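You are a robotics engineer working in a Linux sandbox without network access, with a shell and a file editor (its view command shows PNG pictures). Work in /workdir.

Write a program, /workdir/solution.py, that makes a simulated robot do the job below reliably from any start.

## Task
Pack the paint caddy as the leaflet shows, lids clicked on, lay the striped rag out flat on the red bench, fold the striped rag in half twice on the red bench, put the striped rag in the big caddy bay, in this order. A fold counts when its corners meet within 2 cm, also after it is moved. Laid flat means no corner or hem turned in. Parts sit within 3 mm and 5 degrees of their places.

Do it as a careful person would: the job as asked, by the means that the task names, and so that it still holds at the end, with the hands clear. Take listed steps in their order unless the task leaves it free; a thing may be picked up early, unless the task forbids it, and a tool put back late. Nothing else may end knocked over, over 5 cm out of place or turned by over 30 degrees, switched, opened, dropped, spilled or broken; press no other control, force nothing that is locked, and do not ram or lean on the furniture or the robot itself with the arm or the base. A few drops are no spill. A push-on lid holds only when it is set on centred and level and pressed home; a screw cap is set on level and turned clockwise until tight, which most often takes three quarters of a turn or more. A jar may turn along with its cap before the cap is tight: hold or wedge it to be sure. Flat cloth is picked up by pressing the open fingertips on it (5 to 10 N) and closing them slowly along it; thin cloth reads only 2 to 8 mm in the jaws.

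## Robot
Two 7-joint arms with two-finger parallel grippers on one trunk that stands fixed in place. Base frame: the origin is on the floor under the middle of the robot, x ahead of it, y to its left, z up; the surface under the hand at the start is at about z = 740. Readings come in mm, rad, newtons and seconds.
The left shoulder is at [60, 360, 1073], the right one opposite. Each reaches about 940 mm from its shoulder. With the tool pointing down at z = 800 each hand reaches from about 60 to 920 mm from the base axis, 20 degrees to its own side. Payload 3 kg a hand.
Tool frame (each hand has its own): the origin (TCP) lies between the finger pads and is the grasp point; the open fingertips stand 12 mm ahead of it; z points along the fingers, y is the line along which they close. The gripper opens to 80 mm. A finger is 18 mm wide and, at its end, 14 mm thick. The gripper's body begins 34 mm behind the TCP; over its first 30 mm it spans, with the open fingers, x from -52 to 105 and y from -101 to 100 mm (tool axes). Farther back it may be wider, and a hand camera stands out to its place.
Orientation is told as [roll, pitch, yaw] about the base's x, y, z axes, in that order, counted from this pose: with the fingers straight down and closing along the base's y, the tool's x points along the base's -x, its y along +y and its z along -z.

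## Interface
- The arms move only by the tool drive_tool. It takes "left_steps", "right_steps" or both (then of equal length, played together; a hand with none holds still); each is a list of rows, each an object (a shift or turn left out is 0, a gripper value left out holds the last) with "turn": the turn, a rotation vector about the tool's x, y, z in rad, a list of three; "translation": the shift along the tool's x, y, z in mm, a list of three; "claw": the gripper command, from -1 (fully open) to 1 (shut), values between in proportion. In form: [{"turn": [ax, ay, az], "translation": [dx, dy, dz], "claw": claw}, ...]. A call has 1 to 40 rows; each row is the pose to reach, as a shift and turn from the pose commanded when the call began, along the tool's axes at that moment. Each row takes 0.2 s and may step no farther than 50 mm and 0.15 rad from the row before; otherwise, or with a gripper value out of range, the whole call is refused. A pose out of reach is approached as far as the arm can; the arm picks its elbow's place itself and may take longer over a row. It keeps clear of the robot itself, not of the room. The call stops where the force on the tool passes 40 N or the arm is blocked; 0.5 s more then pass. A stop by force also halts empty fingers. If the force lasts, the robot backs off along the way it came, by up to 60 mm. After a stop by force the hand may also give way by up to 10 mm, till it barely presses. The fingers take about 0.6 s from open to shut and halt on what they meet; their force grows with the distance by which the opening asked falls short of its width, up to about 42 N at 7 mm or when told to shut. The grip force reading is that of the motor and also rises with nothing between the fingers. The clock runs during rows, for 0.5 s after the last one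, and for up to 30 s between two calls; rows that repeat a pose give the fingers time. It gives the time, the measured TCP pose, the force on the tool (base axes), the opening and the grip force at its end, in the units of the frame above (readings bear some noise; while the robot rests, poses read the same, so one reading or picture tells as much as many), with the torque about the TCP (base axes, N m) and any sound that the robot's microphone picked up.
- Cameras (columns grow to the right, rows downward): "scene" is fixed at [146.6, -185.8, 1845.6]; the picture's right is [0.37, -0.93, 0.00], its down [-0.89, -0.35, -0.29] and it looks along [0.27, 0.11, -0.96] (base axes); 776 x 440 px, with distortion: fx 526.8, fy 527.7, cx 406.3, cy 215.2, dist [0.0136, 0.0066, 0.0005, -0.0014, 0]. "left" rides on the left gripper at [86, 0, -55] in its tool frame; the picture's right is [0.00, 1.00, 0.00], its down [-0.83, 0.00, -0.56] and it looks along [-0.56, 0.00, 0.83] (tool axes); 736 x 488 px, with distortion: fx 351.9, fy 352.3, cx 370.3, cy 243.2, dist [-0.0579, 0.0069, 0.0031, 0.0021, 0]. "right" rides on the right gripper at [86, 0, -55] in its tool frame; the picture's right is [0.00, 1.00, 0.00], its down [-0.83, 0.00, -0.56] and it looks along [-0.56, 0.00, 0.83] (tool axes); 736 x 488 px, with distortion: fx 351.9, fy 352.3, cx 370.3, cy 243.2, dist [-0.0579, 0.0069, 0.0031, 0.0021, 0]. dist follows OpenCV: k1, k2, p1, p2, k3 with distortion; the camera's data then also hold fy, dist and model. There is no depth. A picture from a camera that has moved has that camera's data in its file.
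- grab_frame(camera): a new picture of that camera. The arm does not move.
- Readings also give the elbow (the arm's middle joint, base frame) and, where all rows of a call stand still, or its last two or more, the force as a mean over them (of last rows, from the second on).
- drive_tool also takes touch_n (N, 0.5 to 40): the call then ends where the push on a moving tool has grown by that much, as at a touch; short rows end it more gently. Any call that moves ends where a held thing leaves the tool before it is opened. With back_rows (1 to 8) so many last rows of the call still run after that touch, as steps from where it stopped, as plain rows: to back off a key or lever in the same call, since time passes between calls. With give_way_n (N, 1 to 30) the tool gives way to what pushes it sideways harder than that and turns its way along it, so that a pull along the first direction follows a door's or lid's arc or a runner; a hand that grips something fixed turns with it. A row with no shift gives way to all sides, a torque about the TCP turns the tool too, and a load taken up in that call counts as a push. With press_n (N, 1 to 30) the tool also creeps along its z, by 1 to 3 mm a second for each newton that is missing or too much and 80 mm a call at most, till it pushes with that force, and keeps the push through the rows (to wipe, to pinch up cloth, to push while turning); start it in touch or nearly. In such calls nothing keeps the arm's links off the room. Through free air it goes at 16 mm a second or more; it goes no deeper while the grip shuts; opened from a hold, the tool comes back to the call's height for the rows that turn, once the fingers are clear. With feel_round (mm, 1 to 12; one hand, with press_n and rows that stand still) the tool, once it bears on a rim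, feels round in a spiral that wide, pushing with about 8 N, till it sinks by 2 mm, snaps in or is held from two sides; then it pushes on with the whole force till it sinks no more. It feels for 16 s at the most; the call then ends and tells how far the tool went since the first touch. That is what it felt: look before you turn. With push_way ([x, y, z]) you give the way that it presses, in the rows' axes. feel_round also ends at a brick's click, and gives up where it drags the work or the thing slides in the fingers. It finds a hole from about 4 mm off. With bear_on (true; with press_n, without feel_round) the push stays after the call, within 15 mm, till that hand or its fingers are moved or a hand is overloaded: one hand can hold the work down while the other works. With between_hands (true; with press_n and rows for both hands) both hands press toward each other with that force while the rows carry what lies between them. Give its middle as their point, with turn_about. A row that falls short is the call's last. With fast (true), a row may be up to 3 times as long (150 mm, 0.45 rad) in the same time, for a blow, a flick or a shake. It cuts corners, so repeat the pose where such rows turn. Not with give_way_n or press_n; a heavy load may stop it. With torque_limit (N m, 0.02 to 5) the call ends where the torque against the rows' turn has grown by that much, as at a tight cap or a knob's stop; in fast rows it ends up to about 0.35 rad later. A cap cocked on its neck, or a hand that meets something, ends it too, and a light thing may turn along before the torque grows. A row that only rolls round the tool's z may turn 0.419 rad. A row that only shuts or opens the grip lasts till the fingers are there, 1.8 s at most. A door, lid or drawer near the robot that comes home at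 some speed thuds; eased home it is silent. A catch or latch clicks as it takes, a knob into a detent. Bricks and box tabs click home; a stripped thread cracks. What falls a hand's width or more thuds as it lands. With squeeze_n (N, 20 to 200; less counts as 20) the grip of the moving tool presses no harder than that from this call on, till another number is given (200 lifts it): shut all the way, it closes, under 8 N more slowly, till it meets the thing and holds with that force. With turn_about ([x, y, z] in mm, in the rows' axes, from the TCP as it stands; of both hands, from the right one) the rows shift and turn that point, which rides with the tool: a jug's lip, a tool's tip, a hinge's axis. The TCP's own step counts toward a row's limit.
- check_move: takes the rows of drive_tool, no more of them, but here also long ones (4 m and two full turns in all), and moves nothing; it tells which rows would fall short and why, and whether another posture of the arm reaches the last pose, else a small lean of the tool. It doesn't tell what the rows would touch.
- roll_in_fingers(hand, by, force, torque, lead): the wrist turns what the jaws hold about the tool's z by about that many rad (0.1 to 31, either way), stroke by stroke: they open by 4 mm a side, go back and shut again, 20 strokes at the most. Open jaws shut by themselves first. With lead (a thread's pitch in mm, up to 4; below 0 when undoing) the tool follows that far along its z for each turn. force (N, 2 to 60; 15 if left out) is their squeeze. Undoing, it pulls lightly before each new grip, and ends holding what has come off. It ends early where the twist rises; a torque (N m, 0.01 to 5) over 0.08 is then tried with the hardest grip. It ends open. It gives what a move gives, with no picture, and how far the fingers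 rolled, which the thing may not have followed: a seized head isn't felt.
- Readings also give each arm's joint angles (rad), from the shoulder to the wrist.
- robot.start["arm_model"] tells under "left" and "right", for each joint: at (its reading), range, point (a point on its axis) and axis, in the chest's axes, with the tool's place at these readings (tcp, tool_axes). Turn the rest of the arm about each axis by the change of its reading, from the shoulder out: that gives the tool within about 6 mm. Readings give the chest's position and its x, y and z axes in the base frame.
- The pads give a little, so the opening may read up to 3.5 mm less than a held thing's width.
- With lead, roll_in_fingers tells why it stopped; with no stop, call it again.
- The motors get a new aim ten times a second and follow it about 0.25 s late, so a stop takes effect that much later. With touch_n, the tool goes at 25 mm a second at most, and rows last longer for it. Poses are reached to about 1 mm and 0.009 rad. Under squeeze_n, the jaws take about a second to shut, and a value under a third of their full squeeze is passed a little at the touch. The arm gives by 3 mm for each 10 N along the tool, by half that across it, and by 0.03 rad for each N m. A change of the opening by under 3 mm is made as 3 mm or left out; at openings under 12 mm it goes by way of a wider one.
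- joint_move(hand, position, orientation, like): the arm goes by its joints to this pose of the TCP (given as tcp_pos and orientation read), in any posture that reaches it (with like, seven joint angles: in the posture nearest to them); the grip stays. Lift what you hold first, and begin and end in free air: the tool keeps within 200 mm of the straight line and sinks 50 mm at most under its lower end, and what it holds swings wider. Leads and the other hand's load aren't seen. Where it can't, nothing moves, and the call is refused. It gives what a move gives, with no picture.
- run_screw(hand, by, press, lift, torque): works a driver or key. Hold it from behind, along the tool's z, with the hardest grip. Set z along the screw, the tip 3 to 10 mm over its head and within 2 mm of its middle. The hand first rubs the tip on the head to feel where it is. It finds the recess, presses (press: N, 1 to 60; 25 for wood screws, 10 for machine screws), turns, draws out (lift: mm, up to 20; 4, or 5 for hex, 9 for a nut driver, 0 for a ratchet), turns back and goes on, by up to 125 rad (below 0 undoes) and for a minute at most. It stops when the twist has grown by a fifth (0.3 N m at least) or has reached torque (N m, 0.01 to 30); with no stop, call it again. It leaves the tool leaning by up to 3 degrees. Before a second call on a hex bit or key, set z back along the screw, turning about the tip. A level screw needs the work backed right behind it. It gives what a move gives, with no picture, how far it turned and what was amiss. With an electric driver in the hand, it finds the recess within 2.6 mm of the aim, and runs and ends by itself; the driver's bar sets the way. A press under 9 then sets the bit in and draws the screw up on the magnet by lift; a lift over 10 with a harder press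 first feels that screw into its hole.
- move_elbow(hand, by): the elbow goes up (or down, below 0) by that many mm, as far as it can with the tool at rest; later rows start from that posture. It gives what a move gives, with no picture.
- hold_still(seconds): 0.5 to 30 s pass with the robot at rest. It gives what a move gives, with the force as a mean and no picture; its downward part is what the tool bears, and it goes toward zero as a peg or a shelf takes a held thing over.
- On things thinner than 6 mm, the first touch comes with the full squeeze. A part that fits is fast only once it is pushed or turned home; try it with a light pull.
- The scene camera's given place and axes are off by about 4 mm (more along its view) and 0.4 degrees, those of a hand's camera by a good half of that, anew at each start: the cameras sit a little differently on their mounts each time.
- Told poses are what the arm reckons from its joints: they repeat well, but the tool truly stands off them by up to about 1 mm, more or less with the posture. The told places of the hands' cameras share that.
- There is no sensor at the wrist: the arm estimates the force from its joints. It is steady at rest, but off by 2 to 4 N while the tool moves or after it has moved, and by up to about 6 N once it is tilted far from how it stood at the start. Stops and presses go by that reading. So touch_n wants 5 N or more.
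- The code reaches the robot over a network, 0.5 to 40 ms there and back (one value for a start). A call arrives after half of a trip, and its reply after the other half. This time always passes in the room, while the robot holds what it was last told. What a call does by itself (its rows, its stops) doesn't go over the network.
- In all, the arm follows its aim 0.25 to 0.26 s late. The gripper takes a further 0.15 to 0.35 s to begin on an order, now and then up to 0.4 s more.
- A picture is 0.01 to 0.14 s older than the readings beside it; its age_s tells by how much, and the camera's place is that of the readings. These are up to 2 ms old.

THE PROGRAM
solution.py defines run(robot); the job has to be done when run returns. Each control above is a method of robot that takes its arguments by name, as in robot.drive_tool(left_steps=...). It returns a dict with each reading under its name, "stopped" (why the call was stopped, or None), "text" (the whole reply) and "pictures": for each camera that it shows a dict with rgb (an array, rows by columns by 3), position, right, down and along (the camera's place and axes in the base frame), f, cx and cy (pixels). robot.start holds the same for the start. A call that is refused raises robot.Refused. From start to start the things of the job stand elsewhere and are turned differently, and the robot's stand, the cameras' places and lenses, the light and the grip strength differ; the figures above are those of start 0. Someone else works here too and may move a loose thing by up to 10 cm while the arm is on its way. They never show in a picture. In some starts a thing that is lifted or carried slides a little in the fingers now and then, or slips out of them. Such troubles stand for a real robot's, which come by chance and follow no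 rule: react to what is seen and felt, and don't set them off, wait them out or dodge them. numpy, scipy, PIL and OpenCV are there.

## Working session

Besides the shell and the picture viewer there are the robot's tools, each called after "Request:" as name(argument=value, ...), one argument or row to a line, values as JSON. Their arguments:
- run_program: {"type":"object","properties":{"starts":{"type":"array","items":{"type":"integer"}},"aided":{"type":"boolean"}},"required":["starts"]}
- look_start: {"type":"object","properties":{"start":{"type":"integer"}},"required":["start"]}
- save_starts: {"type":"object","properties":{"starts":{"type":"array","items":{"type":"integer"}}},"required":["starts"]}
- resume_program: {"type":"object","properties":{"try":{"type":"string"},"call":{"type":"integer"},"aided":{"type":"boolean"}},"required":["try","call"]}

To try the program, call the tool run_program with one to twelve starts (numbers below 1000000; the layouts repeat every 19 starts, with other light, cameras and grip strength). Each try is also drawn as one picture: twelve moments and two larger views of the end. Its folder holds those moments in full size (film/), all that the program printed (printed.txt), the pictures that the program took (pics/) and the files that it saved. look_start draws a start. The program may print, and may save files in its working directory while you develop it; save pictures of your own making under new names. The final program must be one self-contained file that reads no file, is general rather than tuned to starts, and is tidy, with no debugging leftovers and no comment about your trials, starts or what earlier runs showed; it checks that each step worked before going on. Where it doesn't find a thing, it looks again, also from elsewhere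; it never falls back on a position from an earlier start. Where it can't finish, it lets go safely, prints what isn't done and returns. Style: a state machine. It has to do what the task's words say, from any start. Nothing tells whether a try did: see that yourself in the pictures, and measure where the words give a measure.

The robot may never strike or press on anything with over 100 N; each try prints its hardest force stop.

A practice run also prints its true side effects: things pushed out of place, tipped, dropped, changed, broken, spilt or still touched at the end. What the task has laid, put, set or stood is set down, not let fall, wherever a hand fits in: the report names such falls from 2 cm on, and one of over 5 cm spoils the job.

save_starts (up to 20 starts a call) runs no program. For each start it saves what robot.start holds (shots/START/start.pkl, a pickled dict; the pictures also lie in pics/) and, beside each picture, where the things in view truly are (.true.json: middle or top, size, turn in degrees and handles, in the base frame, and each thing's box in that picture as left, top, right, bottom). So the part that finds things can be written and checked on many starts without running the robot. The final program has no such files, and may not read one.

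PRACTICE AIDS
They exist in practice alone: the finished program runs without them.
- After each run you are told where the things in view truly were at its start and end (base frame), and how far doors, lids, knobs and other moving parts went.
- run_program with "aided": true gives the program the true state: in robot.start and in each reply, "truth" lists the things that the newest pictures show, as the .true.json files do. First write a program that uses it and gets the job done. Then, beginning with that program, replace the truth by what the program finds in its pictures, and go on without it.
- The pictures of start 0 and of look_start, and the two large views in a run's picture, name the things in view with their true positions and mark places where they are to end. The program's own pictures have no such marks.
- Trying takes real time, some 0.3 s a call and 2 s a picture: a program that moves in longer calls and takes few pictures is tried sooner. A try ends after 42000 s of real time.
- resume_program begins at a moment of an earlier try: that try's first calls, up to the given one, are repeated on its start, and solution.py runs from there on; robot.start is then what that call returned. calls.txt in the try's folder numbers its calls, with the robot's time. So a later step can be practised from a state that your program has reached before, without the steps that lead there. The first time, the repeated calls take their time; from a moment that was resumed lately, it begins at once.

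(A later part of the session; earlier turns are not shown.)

View /workdir/view/a.png

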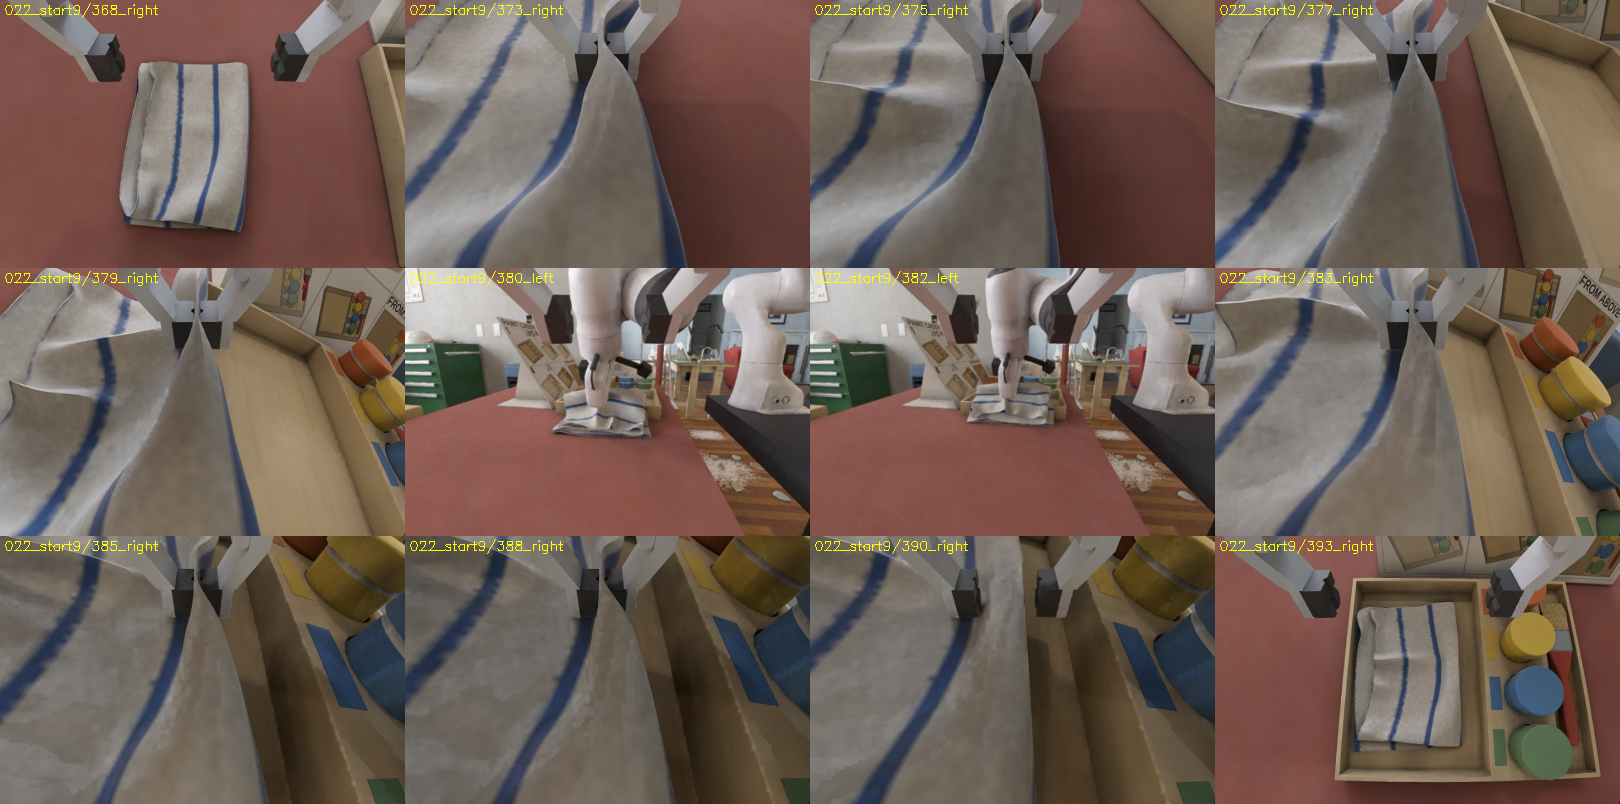

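```bash
cd /workdir && wc -l parts/*.py dev/*.py && cat parts/10_motion.py
```

```text
   210 parts/10_motion.py
   526 parts/20_sight.py
   222 parts/30_cell.py
   562 parts/40_pack.py
    19 parts/90_main.py
    40 dev/base0.py
    30 dev/cam.py
    34 dev/colstat.py
    22 dev/e1.py
   107 dev/e2.py
     4 dev/e3.py
    30 dev/e4.py
    46 dev/e4_016.py
    50 dev/e4_021.py
    48 dev/evalsight.py
    16 dev/lib.py
    16 dev/mont.py
    35 dev/rl.py
    50 dev/rx.py
    29 dev/spy.py
    10 dev/summ.py
    19 dev/t2.py
    17 dev/t_confirm.py
    18 dev/t_survey.py
     8 dev/tail.py
  2168 total
import enum
import math

import cv2
import numpy as np
from scipy import ndimage
from scipy.optimize import least_squares
from scipy.spatial.transform import Rotation

HANDS = ("left", "right")
OTHER = {"left": "right", "right": "left"}
SIDE = {"left": 1.0, "right": -1.0}
UP = np.array([0.0, 0.0, 1.0])
FINGERS_DOWN = np.diag([-1.0, 1.0, -1.0])
TIP = 12.0
JAW = 80.0
SHOULDER = {hand: np.array([60.0, 360.0 * SIDE[hand], 1073.0]) for hand in HANDS}
WRIST_NEAR, WRIST_FAR = 235.0, 700.0


class Setback(Exception):
    """A step did not work as it should."""


def attitude(yaw=0.0, pitch=0.0, roll=0.0):
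    """Tool axes (as columns) for an orientation in the robot's convention."""
    return Rotation.from_euler("xyz", [roll, pitch, yaw]).as_matrix() @ FINGERS_DOWN


def turned(vector):
    return Rotation.from_rotvec(vector).as_matrix()


def turn_between(a, b):
    """Rotation vector, in the axes of a, that takes the axes a to the axes b."""
    return Rotation.from_matrix(a.T @ b).as_rotvec()


def wrap(angle, period=2 * math.pi):
    return (angle + period / 2) % period - period / 2


def heading(angle):
    return np.array([math.cos(angle), math.sin(angle)])


def bearing(vector):
    return math.atan2(vector[1], vector[0])


def norm(vector):
    return float(np.linalg.norm(vector))


def unit(vector):
    return np.asarray(vector, float) / max(norm(vector), 1e-9)


def at(xy, z):
    return np.array([xy[0], xy[1], z], float)


def stretch(hand, place, axes=FINGERS_DOWN):
    """Distance from the shoulder to the wrist with the tool at this pose."""
    arm = np.asarray(place, float) - 207 * axes[:, 2] - SHOULDER[hand]
    along = arm @ axes[:, 2]
    return np.hypot(along, np.sqrt(np.maximum((arm * arm).sum(axis=-1) - along ** 2, 0)) - 88)


def angles(hand, place, axes):
    """Yaw, pitch and roll of a pose, the yaw wound as the wrist can take it, and the wrist's twist."""
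    roll, pitch, yaw = Rotation.from_matrix(axes @ FINGERS_DOWN).as_euler("xyz")
    outward = bearing(place - 207 * axes[:, 2] - SHOULDER[hand])
    twist = wrap(SIDE[hand] * (yaw - outward) + 0.785)
    return np.array([outward + SIDE[hand] * (twist - 0.785), pitch, roll]), twist


def in_reach(hand, place, axes, spare=0.0):
    return (WRIST_NEAR <= stretch(hand, place, axes) <= WRIST_FAR - spare
            and abs(angles(hand, place, axes)[1]) < 2.7)


def clearance(place, axes, opening, points):
    """How far the hand at this pose stays from points that stand on the bench."""
    x, y, z = ((points - place) @ axes).T
    y, half = abs(y), opening / 2
    parts = [(-10, 10, half, half + 16, TIP), (-11, 11, half, half + 28, -15),
             (-52, 40, -1e3, 101, -34), (40, 108, -1e3, 30, -34), (-85, 85, -1e3, 85, -100)]
    return min(np.max([x0 - x, x - x1, y0 - y, y - y1, 2 * (z - front)], axis=0).min()
               for x0, x1, y0, y1, front in parts)


def lowest_of_hand(place, axes, opening):
    corners = [(x, y * side, z) for side in (-1, 1) for x, y, z in (
        (-9, opening / 2 + 14, TIP), (9, opening / 2 + 14, TIP), (-52, 101, -34), (40, 101, -34), (105, 30, -34))]
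    return float((place + np.array(corners) @ axes.T)[:, 2].min())


class Arms:
    """Moves the hands through poses given in the base frame."""

    def __init__(self, robot):
        self.robot = robot
        self.reading = robot.start
        self.aim = {hand: self.pose(hand) for hand in HANDS}
        self.heard = ""

    def pose(self, hand):
        roll, pitch, yaw = self.reading[hand + "_orientation"]
        return np.array(self.reading[hand + "_tcp_pos"], float), attitude(yaw, pitch, roll)

    def place(self, hand):
        return self.pose(hand)[0]

    def width(self, hand):
        return float(self.reading[hand + "_gripper_width"])

    def force(self, hand):
        return np.array(self.reading[hand + "_contact_force"], float)

    def _steps(self, hand, poses):
        origin, axes = self.aim[hand]
        steps = []
        for place, facing, opening in poses:
            step = {"translation": (axes.T @ (place - origin)).tolist(), "turn": turn_between(axes, facing).tolist()}
            if opening is not None:
                step["claw"] = float(np.clip(1 - 2 * opening / JAW, -1, 1))
            steps.append(step)
        return steps

    def allows(self, hand, route):
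        steps = self._steps(hand, [(place, axes, None) for place, axes in route])
        return "short" not in self.robot.check_move(**{hand + "_steps": steps})["text"]

    def play(self, rows, **options):
        """Play rows of (place, axes, opening or None) for each hand; true if a wanted touch ended them."""
        for first in range(0, len(next(iter(rows.values()))), 40):
            part = {hand: poses[first:first + 40] for hand, poses in rows.items()}
            steps = {hand + "_steps": self._steps(hand, poses) for hand, poses in part.items()}
            self.reading = self.robot.drive_tool(**steps, **options)
            stopped, text = self.reading["stopped"], self.reading["text"]
            self.heard += "".join(line for line in text.splitlines() if line.startswith("heard"))
            missed = 0.0
            for hand, poses in part.items():
                (place, facing, _), (here, axes) = poses[-1], self.pose(hand)
                off = max(norm(here - place), 125 * norm(turn_between(axes, facing)))
                self.aim[hand] = (here, axes) if stopped or off > 5 or "press_n" in options else (place, facing)
                missed = max(missed, off)
            if stopped and "touch_n" in options and "the force on the tool" in stopped:
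                return True
            if stopped:
                raise Setback(f"the move was stopped ({stopped})")
            if "out of reach" in text and missed > 6:
                raise Setback("a hand fell short of its aim")
        return False

    def unwind(self, hand, place, axes):
        """Go to a pose in free air by the joints, ending with the elbow up."""
        (yaw, pitch, roll), twist = angles(hand, place, axes)
        like = [-SIDE[hand] * bearing(place - SHOULDER[hand]), -0.1, 0.0, 2.2, 0.0, 1.0 + pitch, twist - 0.785]
        self.reading = self.robot.joint_move(hand=hand, position=place.tolist(), like=[float(q) for q in like],
                                             orientation=[float(roll), float(pitch), float(wrap(yaw))])
        self.aim[hand] = self.pose(hand)

    def route(self, hand, place, axes, height):
        """Poses that lead up to a height, across, round the shoulder if need be, and down to a pose."""
        start, facing = self.aim[hand]
        first, last = at(start, max(start[2], height)), at(place, max(place[2], height))
        before, after = angles(hand, first, facing)[0], angles(hand, last, axes)[0]
        route = [(first, facing)]
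        for share in np.arange(1, 6) / 6:
            via, turn = first + share * (last - first), attitude(*(before + share * (after - before)))
            while stretch(hand, via, turn) < WRIST_NEAR + 10:
                via = via + 5 * unit(at(via - SHOULDER[hand], 0))
            route.append((via, turn))
        return route + [(last, axes), (np.asarray(place, float), axes)]

    def travel(self, routes, speed=240.0, spin=0.7, opening=None, **options):
        """Take hands along routes of (place, axes) together, easing in and out."""
        legs = {}
        for hand, route in routes.items():
            poses = [self.aim[hand]] + [(np.asarray(p, float), a) for p, a in route]
            times = [max(norm(b[0] - a[0]) / speed, norm(turn_between(a[1], b[1])) / spin, 1e-6)
                     for a, b in zip(poses, poses[1:])]
            legs[hand] = poses, np.concatenate([[0.0], np.cumsum(times)])
        needed = max(times[-1] for _, times in legs.values()) / 0.2
        count = 1
        while True:
            index = np.arange(count)
            pace = np.minimum(1.0, (np.minimum(index, index[::-1]) + 1) * 0.4)
            if pace.sum() >= needed:
                break
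            count += 1
        rows = {}
        for hand, (poses, times) in legs.items():
            rows[hand] = []
            gap = opening.get(hand) if isinstance(opening, dict) else opening
            for t in np.cumsum(pace) / pace.sum() * times[-1]:
                k = int(np.clip(np.searchsorted(times, t) - 1, 0, len(poses) - 2))
                share = (t - times[k]) / (times[k + 1] - times[k])
                (p, a), (q, b) = poses[k], poses[k + 1]
                rows[hand].append((p + share * (q - p), a @ turned(share * turn_between(a, b)), gap))
        return self.play(rows, **options)

    def move(self, hand, place, axes=None, **options):
        return self.travel({hand: [(place, self.aim[hand][1] if axes is None else axes)]}, **options)

    def jaws(self, hands, openings, **options):
        """Step the fingers through these openings with the hands at rest."""
        return self.play({hand: [(*self.aim[hand], gap) for gap in openings] for hand in hands}, **options)
```

```bash
cd /workdir && cat parts/20_sight.py
```

```text
# ---------------------------------------------------------------- pictures

BENCH_Z = 740.0
UNKNOWN, BENCH, RED, WOOD, WHITE, ORANGE, YELLOW, BLUE, GREEN, HIDDEN = range(10)
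PAINTS = {"green": GREEN, "blue": BLUE, "yellow": YELLOW, "orange": ORANGE}
BENCH_COLOUR = np.array([1.575, 1.0, 0.91])
CAMERA_PLACE = np.array([86.0, 0.0, -55.0])
CAMERA_AXES = np.array([[0, 1, 0], [-0.8266, 0, -0.5628], [-0.5628, 0, 0.8266]])


def votes(good, bad=-1.0):
    """Score for each class of pixel: 1 for the good ones, 0 where nothing can be seen."""
    table = np.full(HIDDEN + 1, bad, np.float32)
    table[list(good)] = 1.0
    table[HIDDEN] = 0.0
    return table


def white_balance(rgb):
    """Gains that take a camera's colour cast out, from a picture that shows mostly the bench."""
    colours = cv2.blur(np.asarray(rgb, np.float32) / 255, (5, 5))
    hue, saturation, _ = cv2.split(cv2.cvtColor(colours, cv2.COLOR_RGB2HSV))
    reddish = ((hue > 335) | (hue < 18)) & (saturation > 0.25)
    if reddish.mean() < 0.1:
        return np.ones(3)
    gains = BENCH_COLOUR / np.median(colours[reddish], axis=0)
    return np.clip(gains / gains[1], 0.8, 1.25)


class View:
    """A picture of a hand's camera with its geometry, each pixel classed by its colour."""

    def __init__(self, picture, opening, mount, gains):
        self.smooth = cv2.GaussianBlur((np.asarray(picture["rgb"]) * gains / 255).astype(np.float32), (0, 0), 0.8)
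        u, _, vt = np.linalg.svd(np.array([picture[k] for k in ("right", "down", "along")], float))
        self.told = np.array(picture["position"], float), u @ vt
        self.lens = np.array([[picture["f"], 0, picture["cx"]],
                              [0, picture.get("fy", picture["f"]), picture["cy"]], [0, 0, 1.0]])
        self.distortion = np.array(picture.get("dist", np.zeros(5)), float)
        self.remount(mount)
        self.classes = self._classify()
        self._hide_fingers(opening)

    def remount(self, mount):
        """Correct the told pose by a shift and a turn of the camera on its mount."""
        place, axes = self.told
        self.place = place + mount[:3] @ axes
        self.axes = turned(mount[3:]) @ axes

    def _classify(self):
        hue, saturation, value = cv2.split(cv2.cvtColor(self.smooth, cv2.COLOR_RGB2HSV))
        hue = (hue + 60) % 360 - 60
        reddish = (hue > -25) & (hue < 15) & (saturation > 0.2)
        bench_hue, bench_saturation = 9.0, 0.43
        if reddish.mean() > 0.08:
            bench_hue, bench_saturation = np.median(hue[reddish]), np.median(saturation[reddish])
        warm = np.clip(bench_hue + 5.5, 12.5, 17.0)
        classes = np.full(hue.shape, UNKNOWN, np.uint8)
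        classes[(hue > -25) & (hue <= warm + 3)] = BENCH
        classes[(hue > -25) & (hue <= warm) & (saturation > min(bench_saturation + 0.1, 0.56))] = RED
        classes[(hue > 26) & (hue < 62)] = WOOD
        classes[(hue > warm) & (hue < 29) & (saturation > 0.4)] = ORANGE
        classes[(hue > 38) & (hue < 68) & (saturation > np.clip(0.47 - 0.012 * (hue - 42), 0.33, 1))] = YELLOW
        classes[saturation < 0.2] = WHITE
        classes[(hue >= 68) & (hue < 170) & (saturation > 0.13)] = GREEN
        classes[(hue > 190) & (hue < 245) & (saturation > 0.2)] = BLUE
        classes[value < 0.09] = UNKNOWN
        return classes

    def _hide_fingers(self, opening):
        pad = [(-2, 14), (16, 14), (16, -10), (-2, -10)]
        shank = [(3, -8), (16, 14), (29, -34), (29, -45), (8, -45)]
        for side in (-1, 1):
            for outline in (pad, shank):
                points = np.array([(x, side * (opening / 2 + y), z) for y, z in outline for x in (-12, 12)])
                pixels = self._pixels((points - CAMERA_PLACE) @ CAMERA_AXES.T)
                hull = cv2.convexHull(pixels.round().astype(np.int32))
                cv2.fillConvexPoly(self.classes, hull, HIDDEN)
                cv2.polylines(self.classes, [hull], True, HIDDEN, 10)

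    def hide(self, points):
        """Leave out of account the part of the picture that these points span."""
        cv2.fillConvexPoly(self.classes, cv2.convexHull(self.project(points).round().astype(np.int32)), HIDDEN)

    def _pixels(self, local):
        depth = np.maximum(local[..., 2], np.linalg.norm(local[..., :2], axis=-1) / 3 + 1e-6)
        x, y = local[..., 0] / depth, local[..., 1] / depth
        k1, k2, p1, p2, k3 = self.distortion
        r2 = x * x + y * y
        gain = 1 + r2 * (k1 + r2 * (k2 + r2 * k3))
        bent = np.stack([x * gain + 2 * p1 * x * y + p2 * (r2 + 2 * x * x),
                         y * gain + 2 * p2 * x * y + p1 * (r2 + 2 * y * y)], -1)
        return bent * np.diag(self.lens)[:2] + self.lens[:2, 2]

    def project(self, points):
        return self._pixels((np.asarray(points, float) - self.place) @ self.axes.T)

    def rays(self, pixels):
        pixels = np.asarray(pixels, float).reshape(-1, 1, 2)
        flat = cv2.undistortPoints(pixels, self.lens, self.distortion).reshape(-1, 2)
        return np.column_stack([flat, np.ones(len(flat))]) @ self.axes

    def onto(self, pixels, z):
        """Where the rays of these pixels pass the height z."""
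        rays = self.rays(pixels)
        return self.place + rays * ((z - self.place[2]) / rays[:, 2])[:, None]

    def classes_at(self, points):
        column, row = np.moveaxis(self.project(points).round().astype(int), -1, 0)
        rows, columns = self.classes.shape
        inside = (column >= 0) & (column < columns) & (row >= 0) & (row < rows)
        found = self.classes[row.clip(0, rows - 1), column.clip(0, columns - 1)]
        return np.where(inside, found, HIDDEN).astype(np.uint8)

    def colours_at(self, points):
        """Colours at a two-dimensional array of points."""
        return cv2.remap(self.smooth, self.project(points).astype(np.float32), None, cv2.INTER_LINEAR)

    def edges_near(self, points, normals, reach):
        """The sharpest change of colour along the normal of each point, and whether there is one."""
        offsets = np.linspace(-reach, reach, 25)
        lines = points[:, None] + normals[:, None] * offsets[:, None]
        colours = np.log(self.colours_at(lines) + 0.03)
        slope = np.linalg.norm(ndimage.gaussian_filter1d(colours, 1.2, axis=1, order=1, mode="nearest"), axis=2)
        peak = slope.argmax(axis=1).clip(1, len(offsets) - 2)
        before, top, after = (slope[np.arange(len(points)), peak + k] for k in (-1, 0, 1))
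        found = (self.classes_at(lines) != HIDDEN).all(axis=1) & (peak > 2) & (peak < len(offsets) - 3)
        found &= top / (offsets[1] - offsets[0]) > 0.05
        fine = peak + 0.5 * (after - before) / np.maximum(2 * top - before - after, 1e-6)
        return points + normals * np.interp(fine, np.arange(len(offsets)), offsets)[:, None], found


class Grid:
    """Square cells over the bench; the first index runs along x, the second along y."""

    def __init__(self, middle, reach, cell):
        self.cell = cell
        self.half = int(math.ceil(reach / cell))
        self.origin = np.asarray(middle, float)[:2] - self.half * cell
        self.xy = self.origin + cell * np.moveaxis(np.indices((2 * self.half + 1,) * 2), 0, -1)

    def level(self, z):
        return np.dstack([self.xy, np.full(self.xy.shape[:2], float(z))])

    def read(self, cells, xy):
        index = np.round((np.asarray(xy)[..., :2] - self.origin) / self.cell).astype(int)
        index = index.clip(0, 2 * self.half)
        return cells[index[..., 0], index[..., 1]]


def placed(pose, points):
    """Points of a thing's own frame in the base frame, for its pose (x, y, yaw)."""
    points = np.array(points, float)
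    cos, sin = heading(pose[2])
    points[..., :2] = points[..., :2] @ np.array([[cos, sin], [-sin, cos]]) + pose[:2]
    return points


def within(pose, points):
    """Points of the base frame in the frame of a thing at this pose (x, y, yaw)."""
    points = np.array(points, float)
    points[..., :2] -= pose[:2]
    return placed(np.array([0.0, 0.0, -pose[2]]), points)


def patch(x0, x1, y0, y1, nx, ny):
    return np.array([(x, y) for x in np.linspace(x0, x1, nx) for y in np.linspace(y0, y1, ny)])


def border(half_x, half_y, count):
    return np.vstack([patch(-half_x, half_x, -half_y, half_y, *n) for n in ((count, 2), (2, count))])


def match_pattern(views, pattern, z, middle, reach, yaws, cell):
    """Best pose (x, y, yaw) of a flat pattern of (points, votes, weight), and its score up to 1."""
    margin = int(max(np.linalg.norm(points, axis=1).max() for points, _, _ in pattern) / cell) + 2
    grid = Grid(middle, reach + margin * cell, cell)
    seen = np.array([view.classes_at(grid.level(z)) for view in views])
    shown = np.maximum((seen != HIDDEN).sum(axis=0), 1).astype(np.float32)
    size = len(shown) - 2 * margin
    whole = sum(weight for _, _, weight in pattern)
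    layers = [table[seen].sum(axis=0) / shown * (weight / whole / len(points)) for points, table, weight in pattern]
    best = None, -1e9
    for yaw in yaws:
        total = np.zeros((size, size), np.float32)
        for (points, _, _), layer in zip(pattern, layers):
            for i, j in np.round(placed(np.array([0, 0, yaw]), points) / cell).astype(int) + margin:
                total += layer[i:i + size, j:j + size]
        total = cv2.GaussianBlur(total, (0, 0), 0.7)
        i, j = np.unravel_index(total.argmax(), total.shape)
        if total[i, j] > best[1]:
            best = np.array([*grid.xy[i + margin, j + margin], yaw]), float(total[i, j])
    return best


def find_pattern(views, pattern, z, middle, reach):
    """Search for a flat pattern at any turn, first coarsely, then finely."""
    pose, _ = match_pattern(views, pattern, z, middle, reach, np.radians(np.arange(-180, 180, 4)), 4.0)
    return match_pattern(views, pattern, z, pose, 8, pose[2] + np.radians(np.arange(-4, 4.1, 0.5)), 1.0)


def climb(score, start, steps, rounds):
    """Maximise a score by pattern search, halving the steps each round."""
    best, top = np.array(start, float), score(np.array(start, float))
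    steps = np.array(steps, float)
    for _ in range(rounds):
        for _ in range(12):
            before = top
            for step in steps:
                for trial in (best + step, best - step):
                    value = score(trial)
                    if value > top:
                        best, top = trial, value
                        break
            if top == before:
                break
        steps /= 2
    return best, top


# ---------------------------------------------------------------- caddy and brush
# The caddy's frame: x runs along the holes toward the orange one, y toward the big bay.

CADDY_HALF = np.array([142.0, 167.0])
CADDY_TOP, CADDY_FLOOR, SLOT_FLOOR = BENCH_Z + 36, BENCH_Z + 6, BENCH_Z + 20
HOLES = {"green": (-102.0, -75.0), "blue": (-34.0, -75.0), "yellow": (34.0, -75.0), "orange": (102.0, -75.0)}
SLOT_MIDDLE = np.array([0.0, -138.0])
BAY_MIDDLE, BAY_HALF = np.array([0.0, 69.0]), np.array([136.0, 92.0])
NOT_WOOD = votes((BENCH, RED, WHITE, BLUE, UNKNOWN))
CADDY_PATTERN = [(patch(x - 19, x + 19, -42, -32, 5, 2), votes([PAINTS[paint]]), 1.0)
                 for paint, (x, _) in HOLES.items()]
CADDY_PATTERN += [(border(139, 164, 12), votes([WOOD]), 3.0), (border(147, 172, 12), NOT_WOOD, 1.5),
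                  (patch(-68, 68, -40, -28, 3, 2), votes([WOOD]), 1.0)]

# The brush's frame: x runs toward the bristles.
BRUSH_THICK = 16.0
BRUSH_SIDE = np.array([(-104, 7.0), (-70, 9.7), (-18, 6.8), (25, 18.5), (104, 19.0)])


def along_brush(x0, x1, count, offset):
    xs = np.linspace(x0, x1, count)
    ys = np.interp(xs, *BRUSH_SIDE.T) + offset
    return np.vstack([np.column_stack([xs, ys]), np.column_stack([xs, -ys])])


BRUSH_PATTERN = [(along_brush(-100, 22, 16, -3), votes([RED]), 3.0),
                 (along_brush(-100, 10, 10, 6), votes((BENCH, WOOD, WHITE, UNKNOWN)), 1.0),
                 (patch(28, 55, -16, 16, 4, 4), votes([WHITE]), 2.0),
                 (patch(62, 98, -16, 16, 4, 4), votes((WOOD, YELLOW)), 2.0),
                 (along_brush(28, 56, 3, 4), votes((BENCH, RED, WOOD, ORANGE, UNKNOWN)), 0.5)]


def edge_line(start, end, z, gap):
    """Rows of (x, y, z, normal x, normal y) along a straight edge."""
    start, end = np.array(start, float), np.array(end, float)
    count = max(int(norm(end - start) / gap), 1)
    along = unit(end - start)
    return [(*(start + (end - start) * (k + 0.5) / count), z, along[1], -along[0]) for k in range(count)]


def edge_box(x0, x1, y0, y1, z, gap):
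    corners = [(x0, y0), (x1, y0), (x1, y1), (x0, y1)]
    return [row for k in range(4) for row in edge_line(corners[k - 1], corners[k], z, gap)]


def caddy_edges():
    rows = edge_box(-142, 142, -167, 167, CADDY_TOP, 9) + edge_box(-136, 136, -23, 161, CADDY_TOP, 12)
    rows += edge_box(-136, 136, -161, -115, CADDY_TOP, 12)
    for x, y in HOLES.values():
        rows += edge_box(x - 22, x + 22, -44.5, -29.5, CADDY_TOP, 5)
        rows += [(*((x, y) + 27.2 * heading(a)), CADDY_TOP, *heading(a)) for a in np.arange(24) * math.pi / 12]
    return np.array(rows)


def brush_edges():
    """Edges of the brush, their heights counted from its middle."""
    rows = edge_line((25, -15), (25, 15), 6.5, 2.5) + edge_line((58, -15), (58, 15), 8.0, 2.5)
    for side in (np.array([1, 1]), np.array([1, -1])):
        for start, end in zip(BRUSH_SIDE, BRUSH_SIDE[1:]):
            rows += edge_line(start * side, end * side, 5.0, 6)
    return np.array(rows)


CADDY_EDGES, BRUSH_EDGES = caddy_edges(), brush_edges()


def trace_edges(view, pose, edges, reach, blockers=()):
    """The model's edge points that show in a picture, and the pixels where they show."""
    normals = placed(np.array([0, 0, pose[2]]), np.column_stack([edges[:, 3:], np.zeros(len(edges))]))
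    points, usable = view.edges_near(placed(pose, edges[:, :3]), normals, reach)
    for thing in blockers:
        usable &= ~thing.covers(view.place, points - view.place, 4.0)
    return edges[usable], view.project(points[usable])


def edge_errors(view, pose, edges, pixels):
    if not len(edges):
        return np.zeros(0)
    seen = within(pose, view.onto(pixels, edges[:, 2]))
    return ((seen[:, :2] - edges[:, :2]) * edges[:, 3:]).sum(axis=1)


def fit_edges(view, pose, edges, blockers=()):
    """Refine a pose (x, y, yaw) on edges; also tells how many points bear it out along x and y."""
    start = pose
    for reach in (3.5, 2.5):
        found, pixels = trace_edges(view, pose, edges, reach, blockers)
        pose = least_squares(
            lambda p: np.concatenate([edge_errors(view, p, found, pixels), (p - start) * (0.1, 0.1, 10)]),
            pose, loss="soft_l1" if reach > 3 else "cauchy", f_scale=0.4, x_scale=(1, 1, 0.01)).x
    agreeing = found[abs(edge_errors(view, pose, found, pixels)) < 0.8]
    return pose, (agreeing[:, 3:] ** 2).sum(axis=0), len(agreeing) / max(len(found), 1)


def calibrate(views, pose):
    """How a camera truly sits on its mount, and the caddy's pose, from several views of the caddy."""
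    def errors(values):
        parts = [values[3:6] / 4, values[6:] / 0.01]
        for view, (found, pixels) in zip(views, traces):
            view.remount(values[3:])
            parts.append(edge_errors(view, values[:3], found, pixels))
        return np.concatenate(parts)

    values = np.concatenate([pose, np.zeros(6)])
    yaws = pose[2] + np.radians(np.arange(-2, 2.1, 0.5))
    guesses = [match_pattern([view], CADDY_PATTERN, CADDY_TOP, pose, 14, yaws, 1.0)[0] for view in views]
    guesses = [fit_edges(view, guess, CADDY_EDGES)[0] for view, guess in zip(views, guesses)]
    for reach, loss in ((3.5, "soft_l1"), (3.0, "cauchy"), (2.5, "cauchy")):
        traces = [trace_edges(view, guess, CADDY_EDGES, reach) for view, guess in zip(views, guesses)]
        values = least_squares(errors, values, loss=loss, f_scale=0.4,
                               x_scale=(1, 1, 0.01, 1, 1, 1, 0.005, 0.005, 0.005)).x
        left = errors(values)[6:]
        guesses = [values[:3]] * len(views)
    return values[3:], values[:3], float(np.mean(abs(left) < 0.8)) if len(left) > 200 else 0.0


# ---------------------------------------------------------------- pots and lids

SIZES = {"pot": (26.0, 62.0), "lid": (29.0, 15.0)}
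POT_BAND = (-19.0, 16.5)
GLARED = {GREEN: [WHITE], BLUE: [WHITE], YELLOW: [WHITE, WOOD], ORANGE: [WHITE, UNKNOWN]}
TINTED = {GREEN: [], BLUE: [], YELLOW: [WOOD, UNKNOWN], ORANGE: [WOOD, UNKNOWN]}
BLANK, PAINTED, GLOSSY, PLAIN, RING = range(5)


class Thing:
    """A pot, lid or brush: its middle, and its axes as columns (z is up when it stands)."""

    def __init__(self, kind, paint, middle, axes=np.eye(3)):
        self.kind, self.paint = kind, paint
        self.middle, self.axes = np.array(middle, float), axes

    @property
    def name(self):
        return self.kind, self.paint

    @property
    def tilt(self):
        return math.acos(np.clip(self.axes[2, 2], -1, 1))

    def moved(self, shift, turn=np.zeros(3)):
        return Thing(self.kind, self.paint, self.middle + shift, turned(turn) @ self.axes)

    def carried(self, place, axes):
        """The thing, given in a tool's frame, in the base frame."""
        return Thing(self.kind, self.paint, place + axes @ self.middle, axes @ self.axes)

    def held(self, place, axes):
        """The thing in the frame of a tool at this pose."""
        return self.carried(-axes.T @ place, axes.T)

    def _pierce(self, eye, rays, radius):
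        """Heights along the axis at which rays enter and leave a tube, and which of them meet it."""
        eye, rays = (eye - self.middle) @ self.axes, rays @ self.axes
        a = rays[:, 0] ** 2 + rays[:, 1] ** 2 + 1e-9
        b = rays[:, :2] @ eye[:2]
        room = b * b - a * (eye[:2] @ eye[:2] - radius ** 2)
        root = np.sqrt(np.maximum(room, 0))
        return eye[2] + rays[:, 2] * (-b - root) / a, eye[2] + rays[:, 2] * (-b + root) / a, room > 0

    def covers(self, eye, rays, grown=0.0):
        radius, height = SIZES[self.kind]
        enter, leave, met = self._pierce(eye, rays, radius + grown)
        half = height / 2 + grown
        return met & (np.minimum(enter, leave) < half) & (np.maximum(enter, leave) > -half)

    def render(self, eye, rays):
        """What each ray should show: a painted side, a glossy top, plain white, or the ring just around."""
        radius, height = SIZES[self.kind]
        parts = np.where(self.covers(eye, rays, 3.0), RING, BLANK)
        body = self.covers(eye, rays)
        enter = self._pierce(eye, rays, radius)[0]
        parts[body] = PAINTED
        if self.kind == "lid":
            parts[body & (abs(enter) > height / 2)] = GLOSSY
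            return parts
        parts[body & (enter > POT_BAND[1])] = PLAIN
        parts[body & (enter < POT_BAND[0])] = BLANK
        enter, leave, met = self._pierce(eye, rays, radius - 2.5)
        mouth = met & (enter > height / 2) & (leave < height / 2)
        parts[mouth] = np.where(leave[mouth] < height / 2 - 7, GLOSSY, BLANK)
        return parts

    def contours(self, eye):
        """Points of its edges as seen from this place, and the edges' directions, in its own frame."""
        radius, height = SIZES[self.kind]
        eye = (eye - self.middle) @ self.axes
        facing, span = bearing(eye), math.acos(min(radius / norm(eye[:2]), 1.0))
        far, near = np.arange(span, 2 * math.pi - span, 0.1), np.arange(0.15 - span, span - 0.15, 0.1)
        if self.kind == "pot":
            arcs = [(radius, height / 2, far), (radius - 2, height / 2, near)]
            arcs += [(radius, z, near) for z in POT_BAND]
        else:
            arcs = [(radius - 0.5, height / 2, far), (radius, -height / 2, near)]
        rows = [(*(r * heading(facing + a)), z, *heading(facing + a + math.pi / 2), 0)
                for r, z, angles in arcs for a in angles]
        rows += [(*(radius * heading(facing + a)), z, 0, 0, 1) for a in (-span, span) if span > 0.5
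                 for z in np.arange(max(2 - height / 2, POT_BAND[0]), height / 2 - 1, 2.5)]
        return np.array(rows)[:, :3], np.array(rows)[:, 3:]

    def snapped(self, view, freedoms, above=-np.inf):
        """The pose that these (shift, turn) freedoms give on a picture's edges, and the share that agree."""
        freedoms = np.array(freedoms)

        def posed(amounts):
            return self.moved(*np.split(amounts @ freedoms, 2))

        def errors(amounts):
            thing = posed(amounts)
            gaps = ((thing.middle + local @ thing.axes.T - seen) * normals).sum(axis=1)
            return np.concatenate([gaps[found], 0.3 * amounts])

        amounts = np.zeros(len(freedoms))
        for reach, loss in ((4.5, "soft_l1"), (3.0, "cauchy"), (2.0, "cauchy")):
            thing = posed(amounts)
            local, tangents = thing.contours(view.place)
            points = thing.middle + local @ thing.axes.T
            normals = np.cross(tangents @ thing.axes.T, points - view.place)
            normals /= np.linalg.norm(normals, axis=1)[:, None]
            seen, found = view.edges_near(points, normals, reach)
            shown = (view.classes_at(points) != HIDDEN) & (points[:, 2] > above)
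            found &= shown
            amounts = least_squares(errors, amounts, loss=loss, f_scale=0.4).x
        agreeing = np.sum(abs(errors(amounts)[:found.sum()]) < 0.8)
        return posed(amounts), agreeing / max(shown.sum(), 20)

    def outline(self):
        """Points over its top and rims, to keep clear of."""
        if self.kind == "brush":
            local = [(x, y, BRUSH_THICK / 2) for x, y in along_brush(-104, 104, 18, 0)]
        else:
            radius, height = SIZES[self.kind]
            local = [(*(r * heading(a)), z) for a in np.arange(20) * math.pi / 10
                     for r, z in ((radius, height / 2), (radius / 2, height / 2), (radius, 0), (radius, -height / 2))]
        return self.middle + np.array(local) @ self.axes.T


class Likeness:
    """Compares a pot or lid at trial poses with the pixels around a place in some pictures."""

    def __init__(self, views, thing, reach, grain):
        self.paint = PAINTS[thing.paint]
        self.table = np.stack([np.zeros(HIDDEN + 1), votes([self.paint]), votes([self.paint]), votes([WHITE]),
                               -0.5 * votes([self.paint], 0.0)])
        self.table[GLOSSY, GLARED[self.paint]] = -0.1
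        self.table[PLAIN, TINTED[self.paint]] = 0.5
        self.table[PAINTED, WOOD] = 0.0 if self.paint == YELLOW else -1.0
        self.samples = []
        for view in views:
            sight = unit(thing.middle - view.place)
            across = unit(np.cross(sight, view.axes[1]))
            offsets = Grid((0, 0), reach, grain).xy.reshape(-1, 2)
            offsets = offsets[np.linalg.norm(offsets, axis=1) <= reach]
            points = thing.middle + offsets @ np.array([across, np.cross(sight, across)])
            self.samples.append((view.place, points - view.place, view.classes_at(points)))

    def score(self, thing):
        return sum(self.table[thing.render(eye, rays), seen].sum() for eye, rays, seen in self.samples)

    def fit(self, thing, steps, rounds):
        """The best pose that steps of (shift, turn) lead to, and its score."""
        change, score = climb(lambda c: self.score(thing.moved(c[:3], c[3:])), np.zeros(6), steps, rounds)
        return thing.moved(change[:3], change[3:]), score

    def quality(self, thing):
        """From 0 to 1: how surely the pictures show this thing at this pose."""
        parts = np.concatenate([thing.render(eye, rays) for eye, rays, _ in self.samples])
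        seen = np.concatenate([seen for _, _, seen in self.samples])
        around = np.concatenate([thing.covers(eye, rays, 9.0) & ~thing.covers(eye, rays, 4.0)
                                 for eye, rays, _ in self.samples])

        def share(where, wanted):
            shown = seen[where & (seen != HIDDEN)]
            return float(np.isin(shown, wanted).mean()) if len(shown) > 0.45 * where.sum() else 0.0

        coloured = (parts == PAINTED) | (parts == GLOSSY)
        sure = share(coloured, self.paint)
        glared = share(parts == GLOSSY, GLARED[self.paint]) * np.sum(parts == GLOSSY) / max(coloured.sum(), 1)
        quality = sure + min(0.6 * glared, 4 * sure) - max(share(around, self.paint) - 0.25, 0.0)
        rim = share(parts == PLAIN, [WHITE] + TINTED[self.paint])
        return min(quality, 0.4 + rim) if thing.kind == "pot" else quality


def shifts(step, *directions):
    return [np.concatenate([step * np.asarray(d, float), np.zeros(3)]) for d in directions]


def turns(step, *directions):
    return [np.concatenate([np.zeros(3), step * np.asarray(d, float)]) for d in directions]


LEVEL = np.eye(3)[:2]


def paint_spots(view, paint, z, middle, reach):
    """Places at the height z where a picture shows a blob of this paint, the likeliest first."""
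    grid = Grid(middle, reach + 60, 4.0)
    seen = view.classes_at(grid.level(z))
    mask = (seen == PAINTS[paint]).astype(np.float32)
    blob = cv2.GaussianBlur(mask, (0, 0), 4) - cv2.GaussianBlur(mask, (0, 0), 12)
    ground = cv2.GaussianBlur(np.isin(seen, (BENCH, RED, WOOD)).astype(np.float32), (0, 0), 12)
    peaks = (blob > 0.22) & (blob == ndimage.maximum_filter(blob, 9)) & (ground > 0.15)
    peaks &= np.linalg.norm(grid.xy - middle[:2], axis=2) < reach
    return grid.xy[peaks][np.argsort(-(blob + 0.5 * ground)[peaks])][:5]
```

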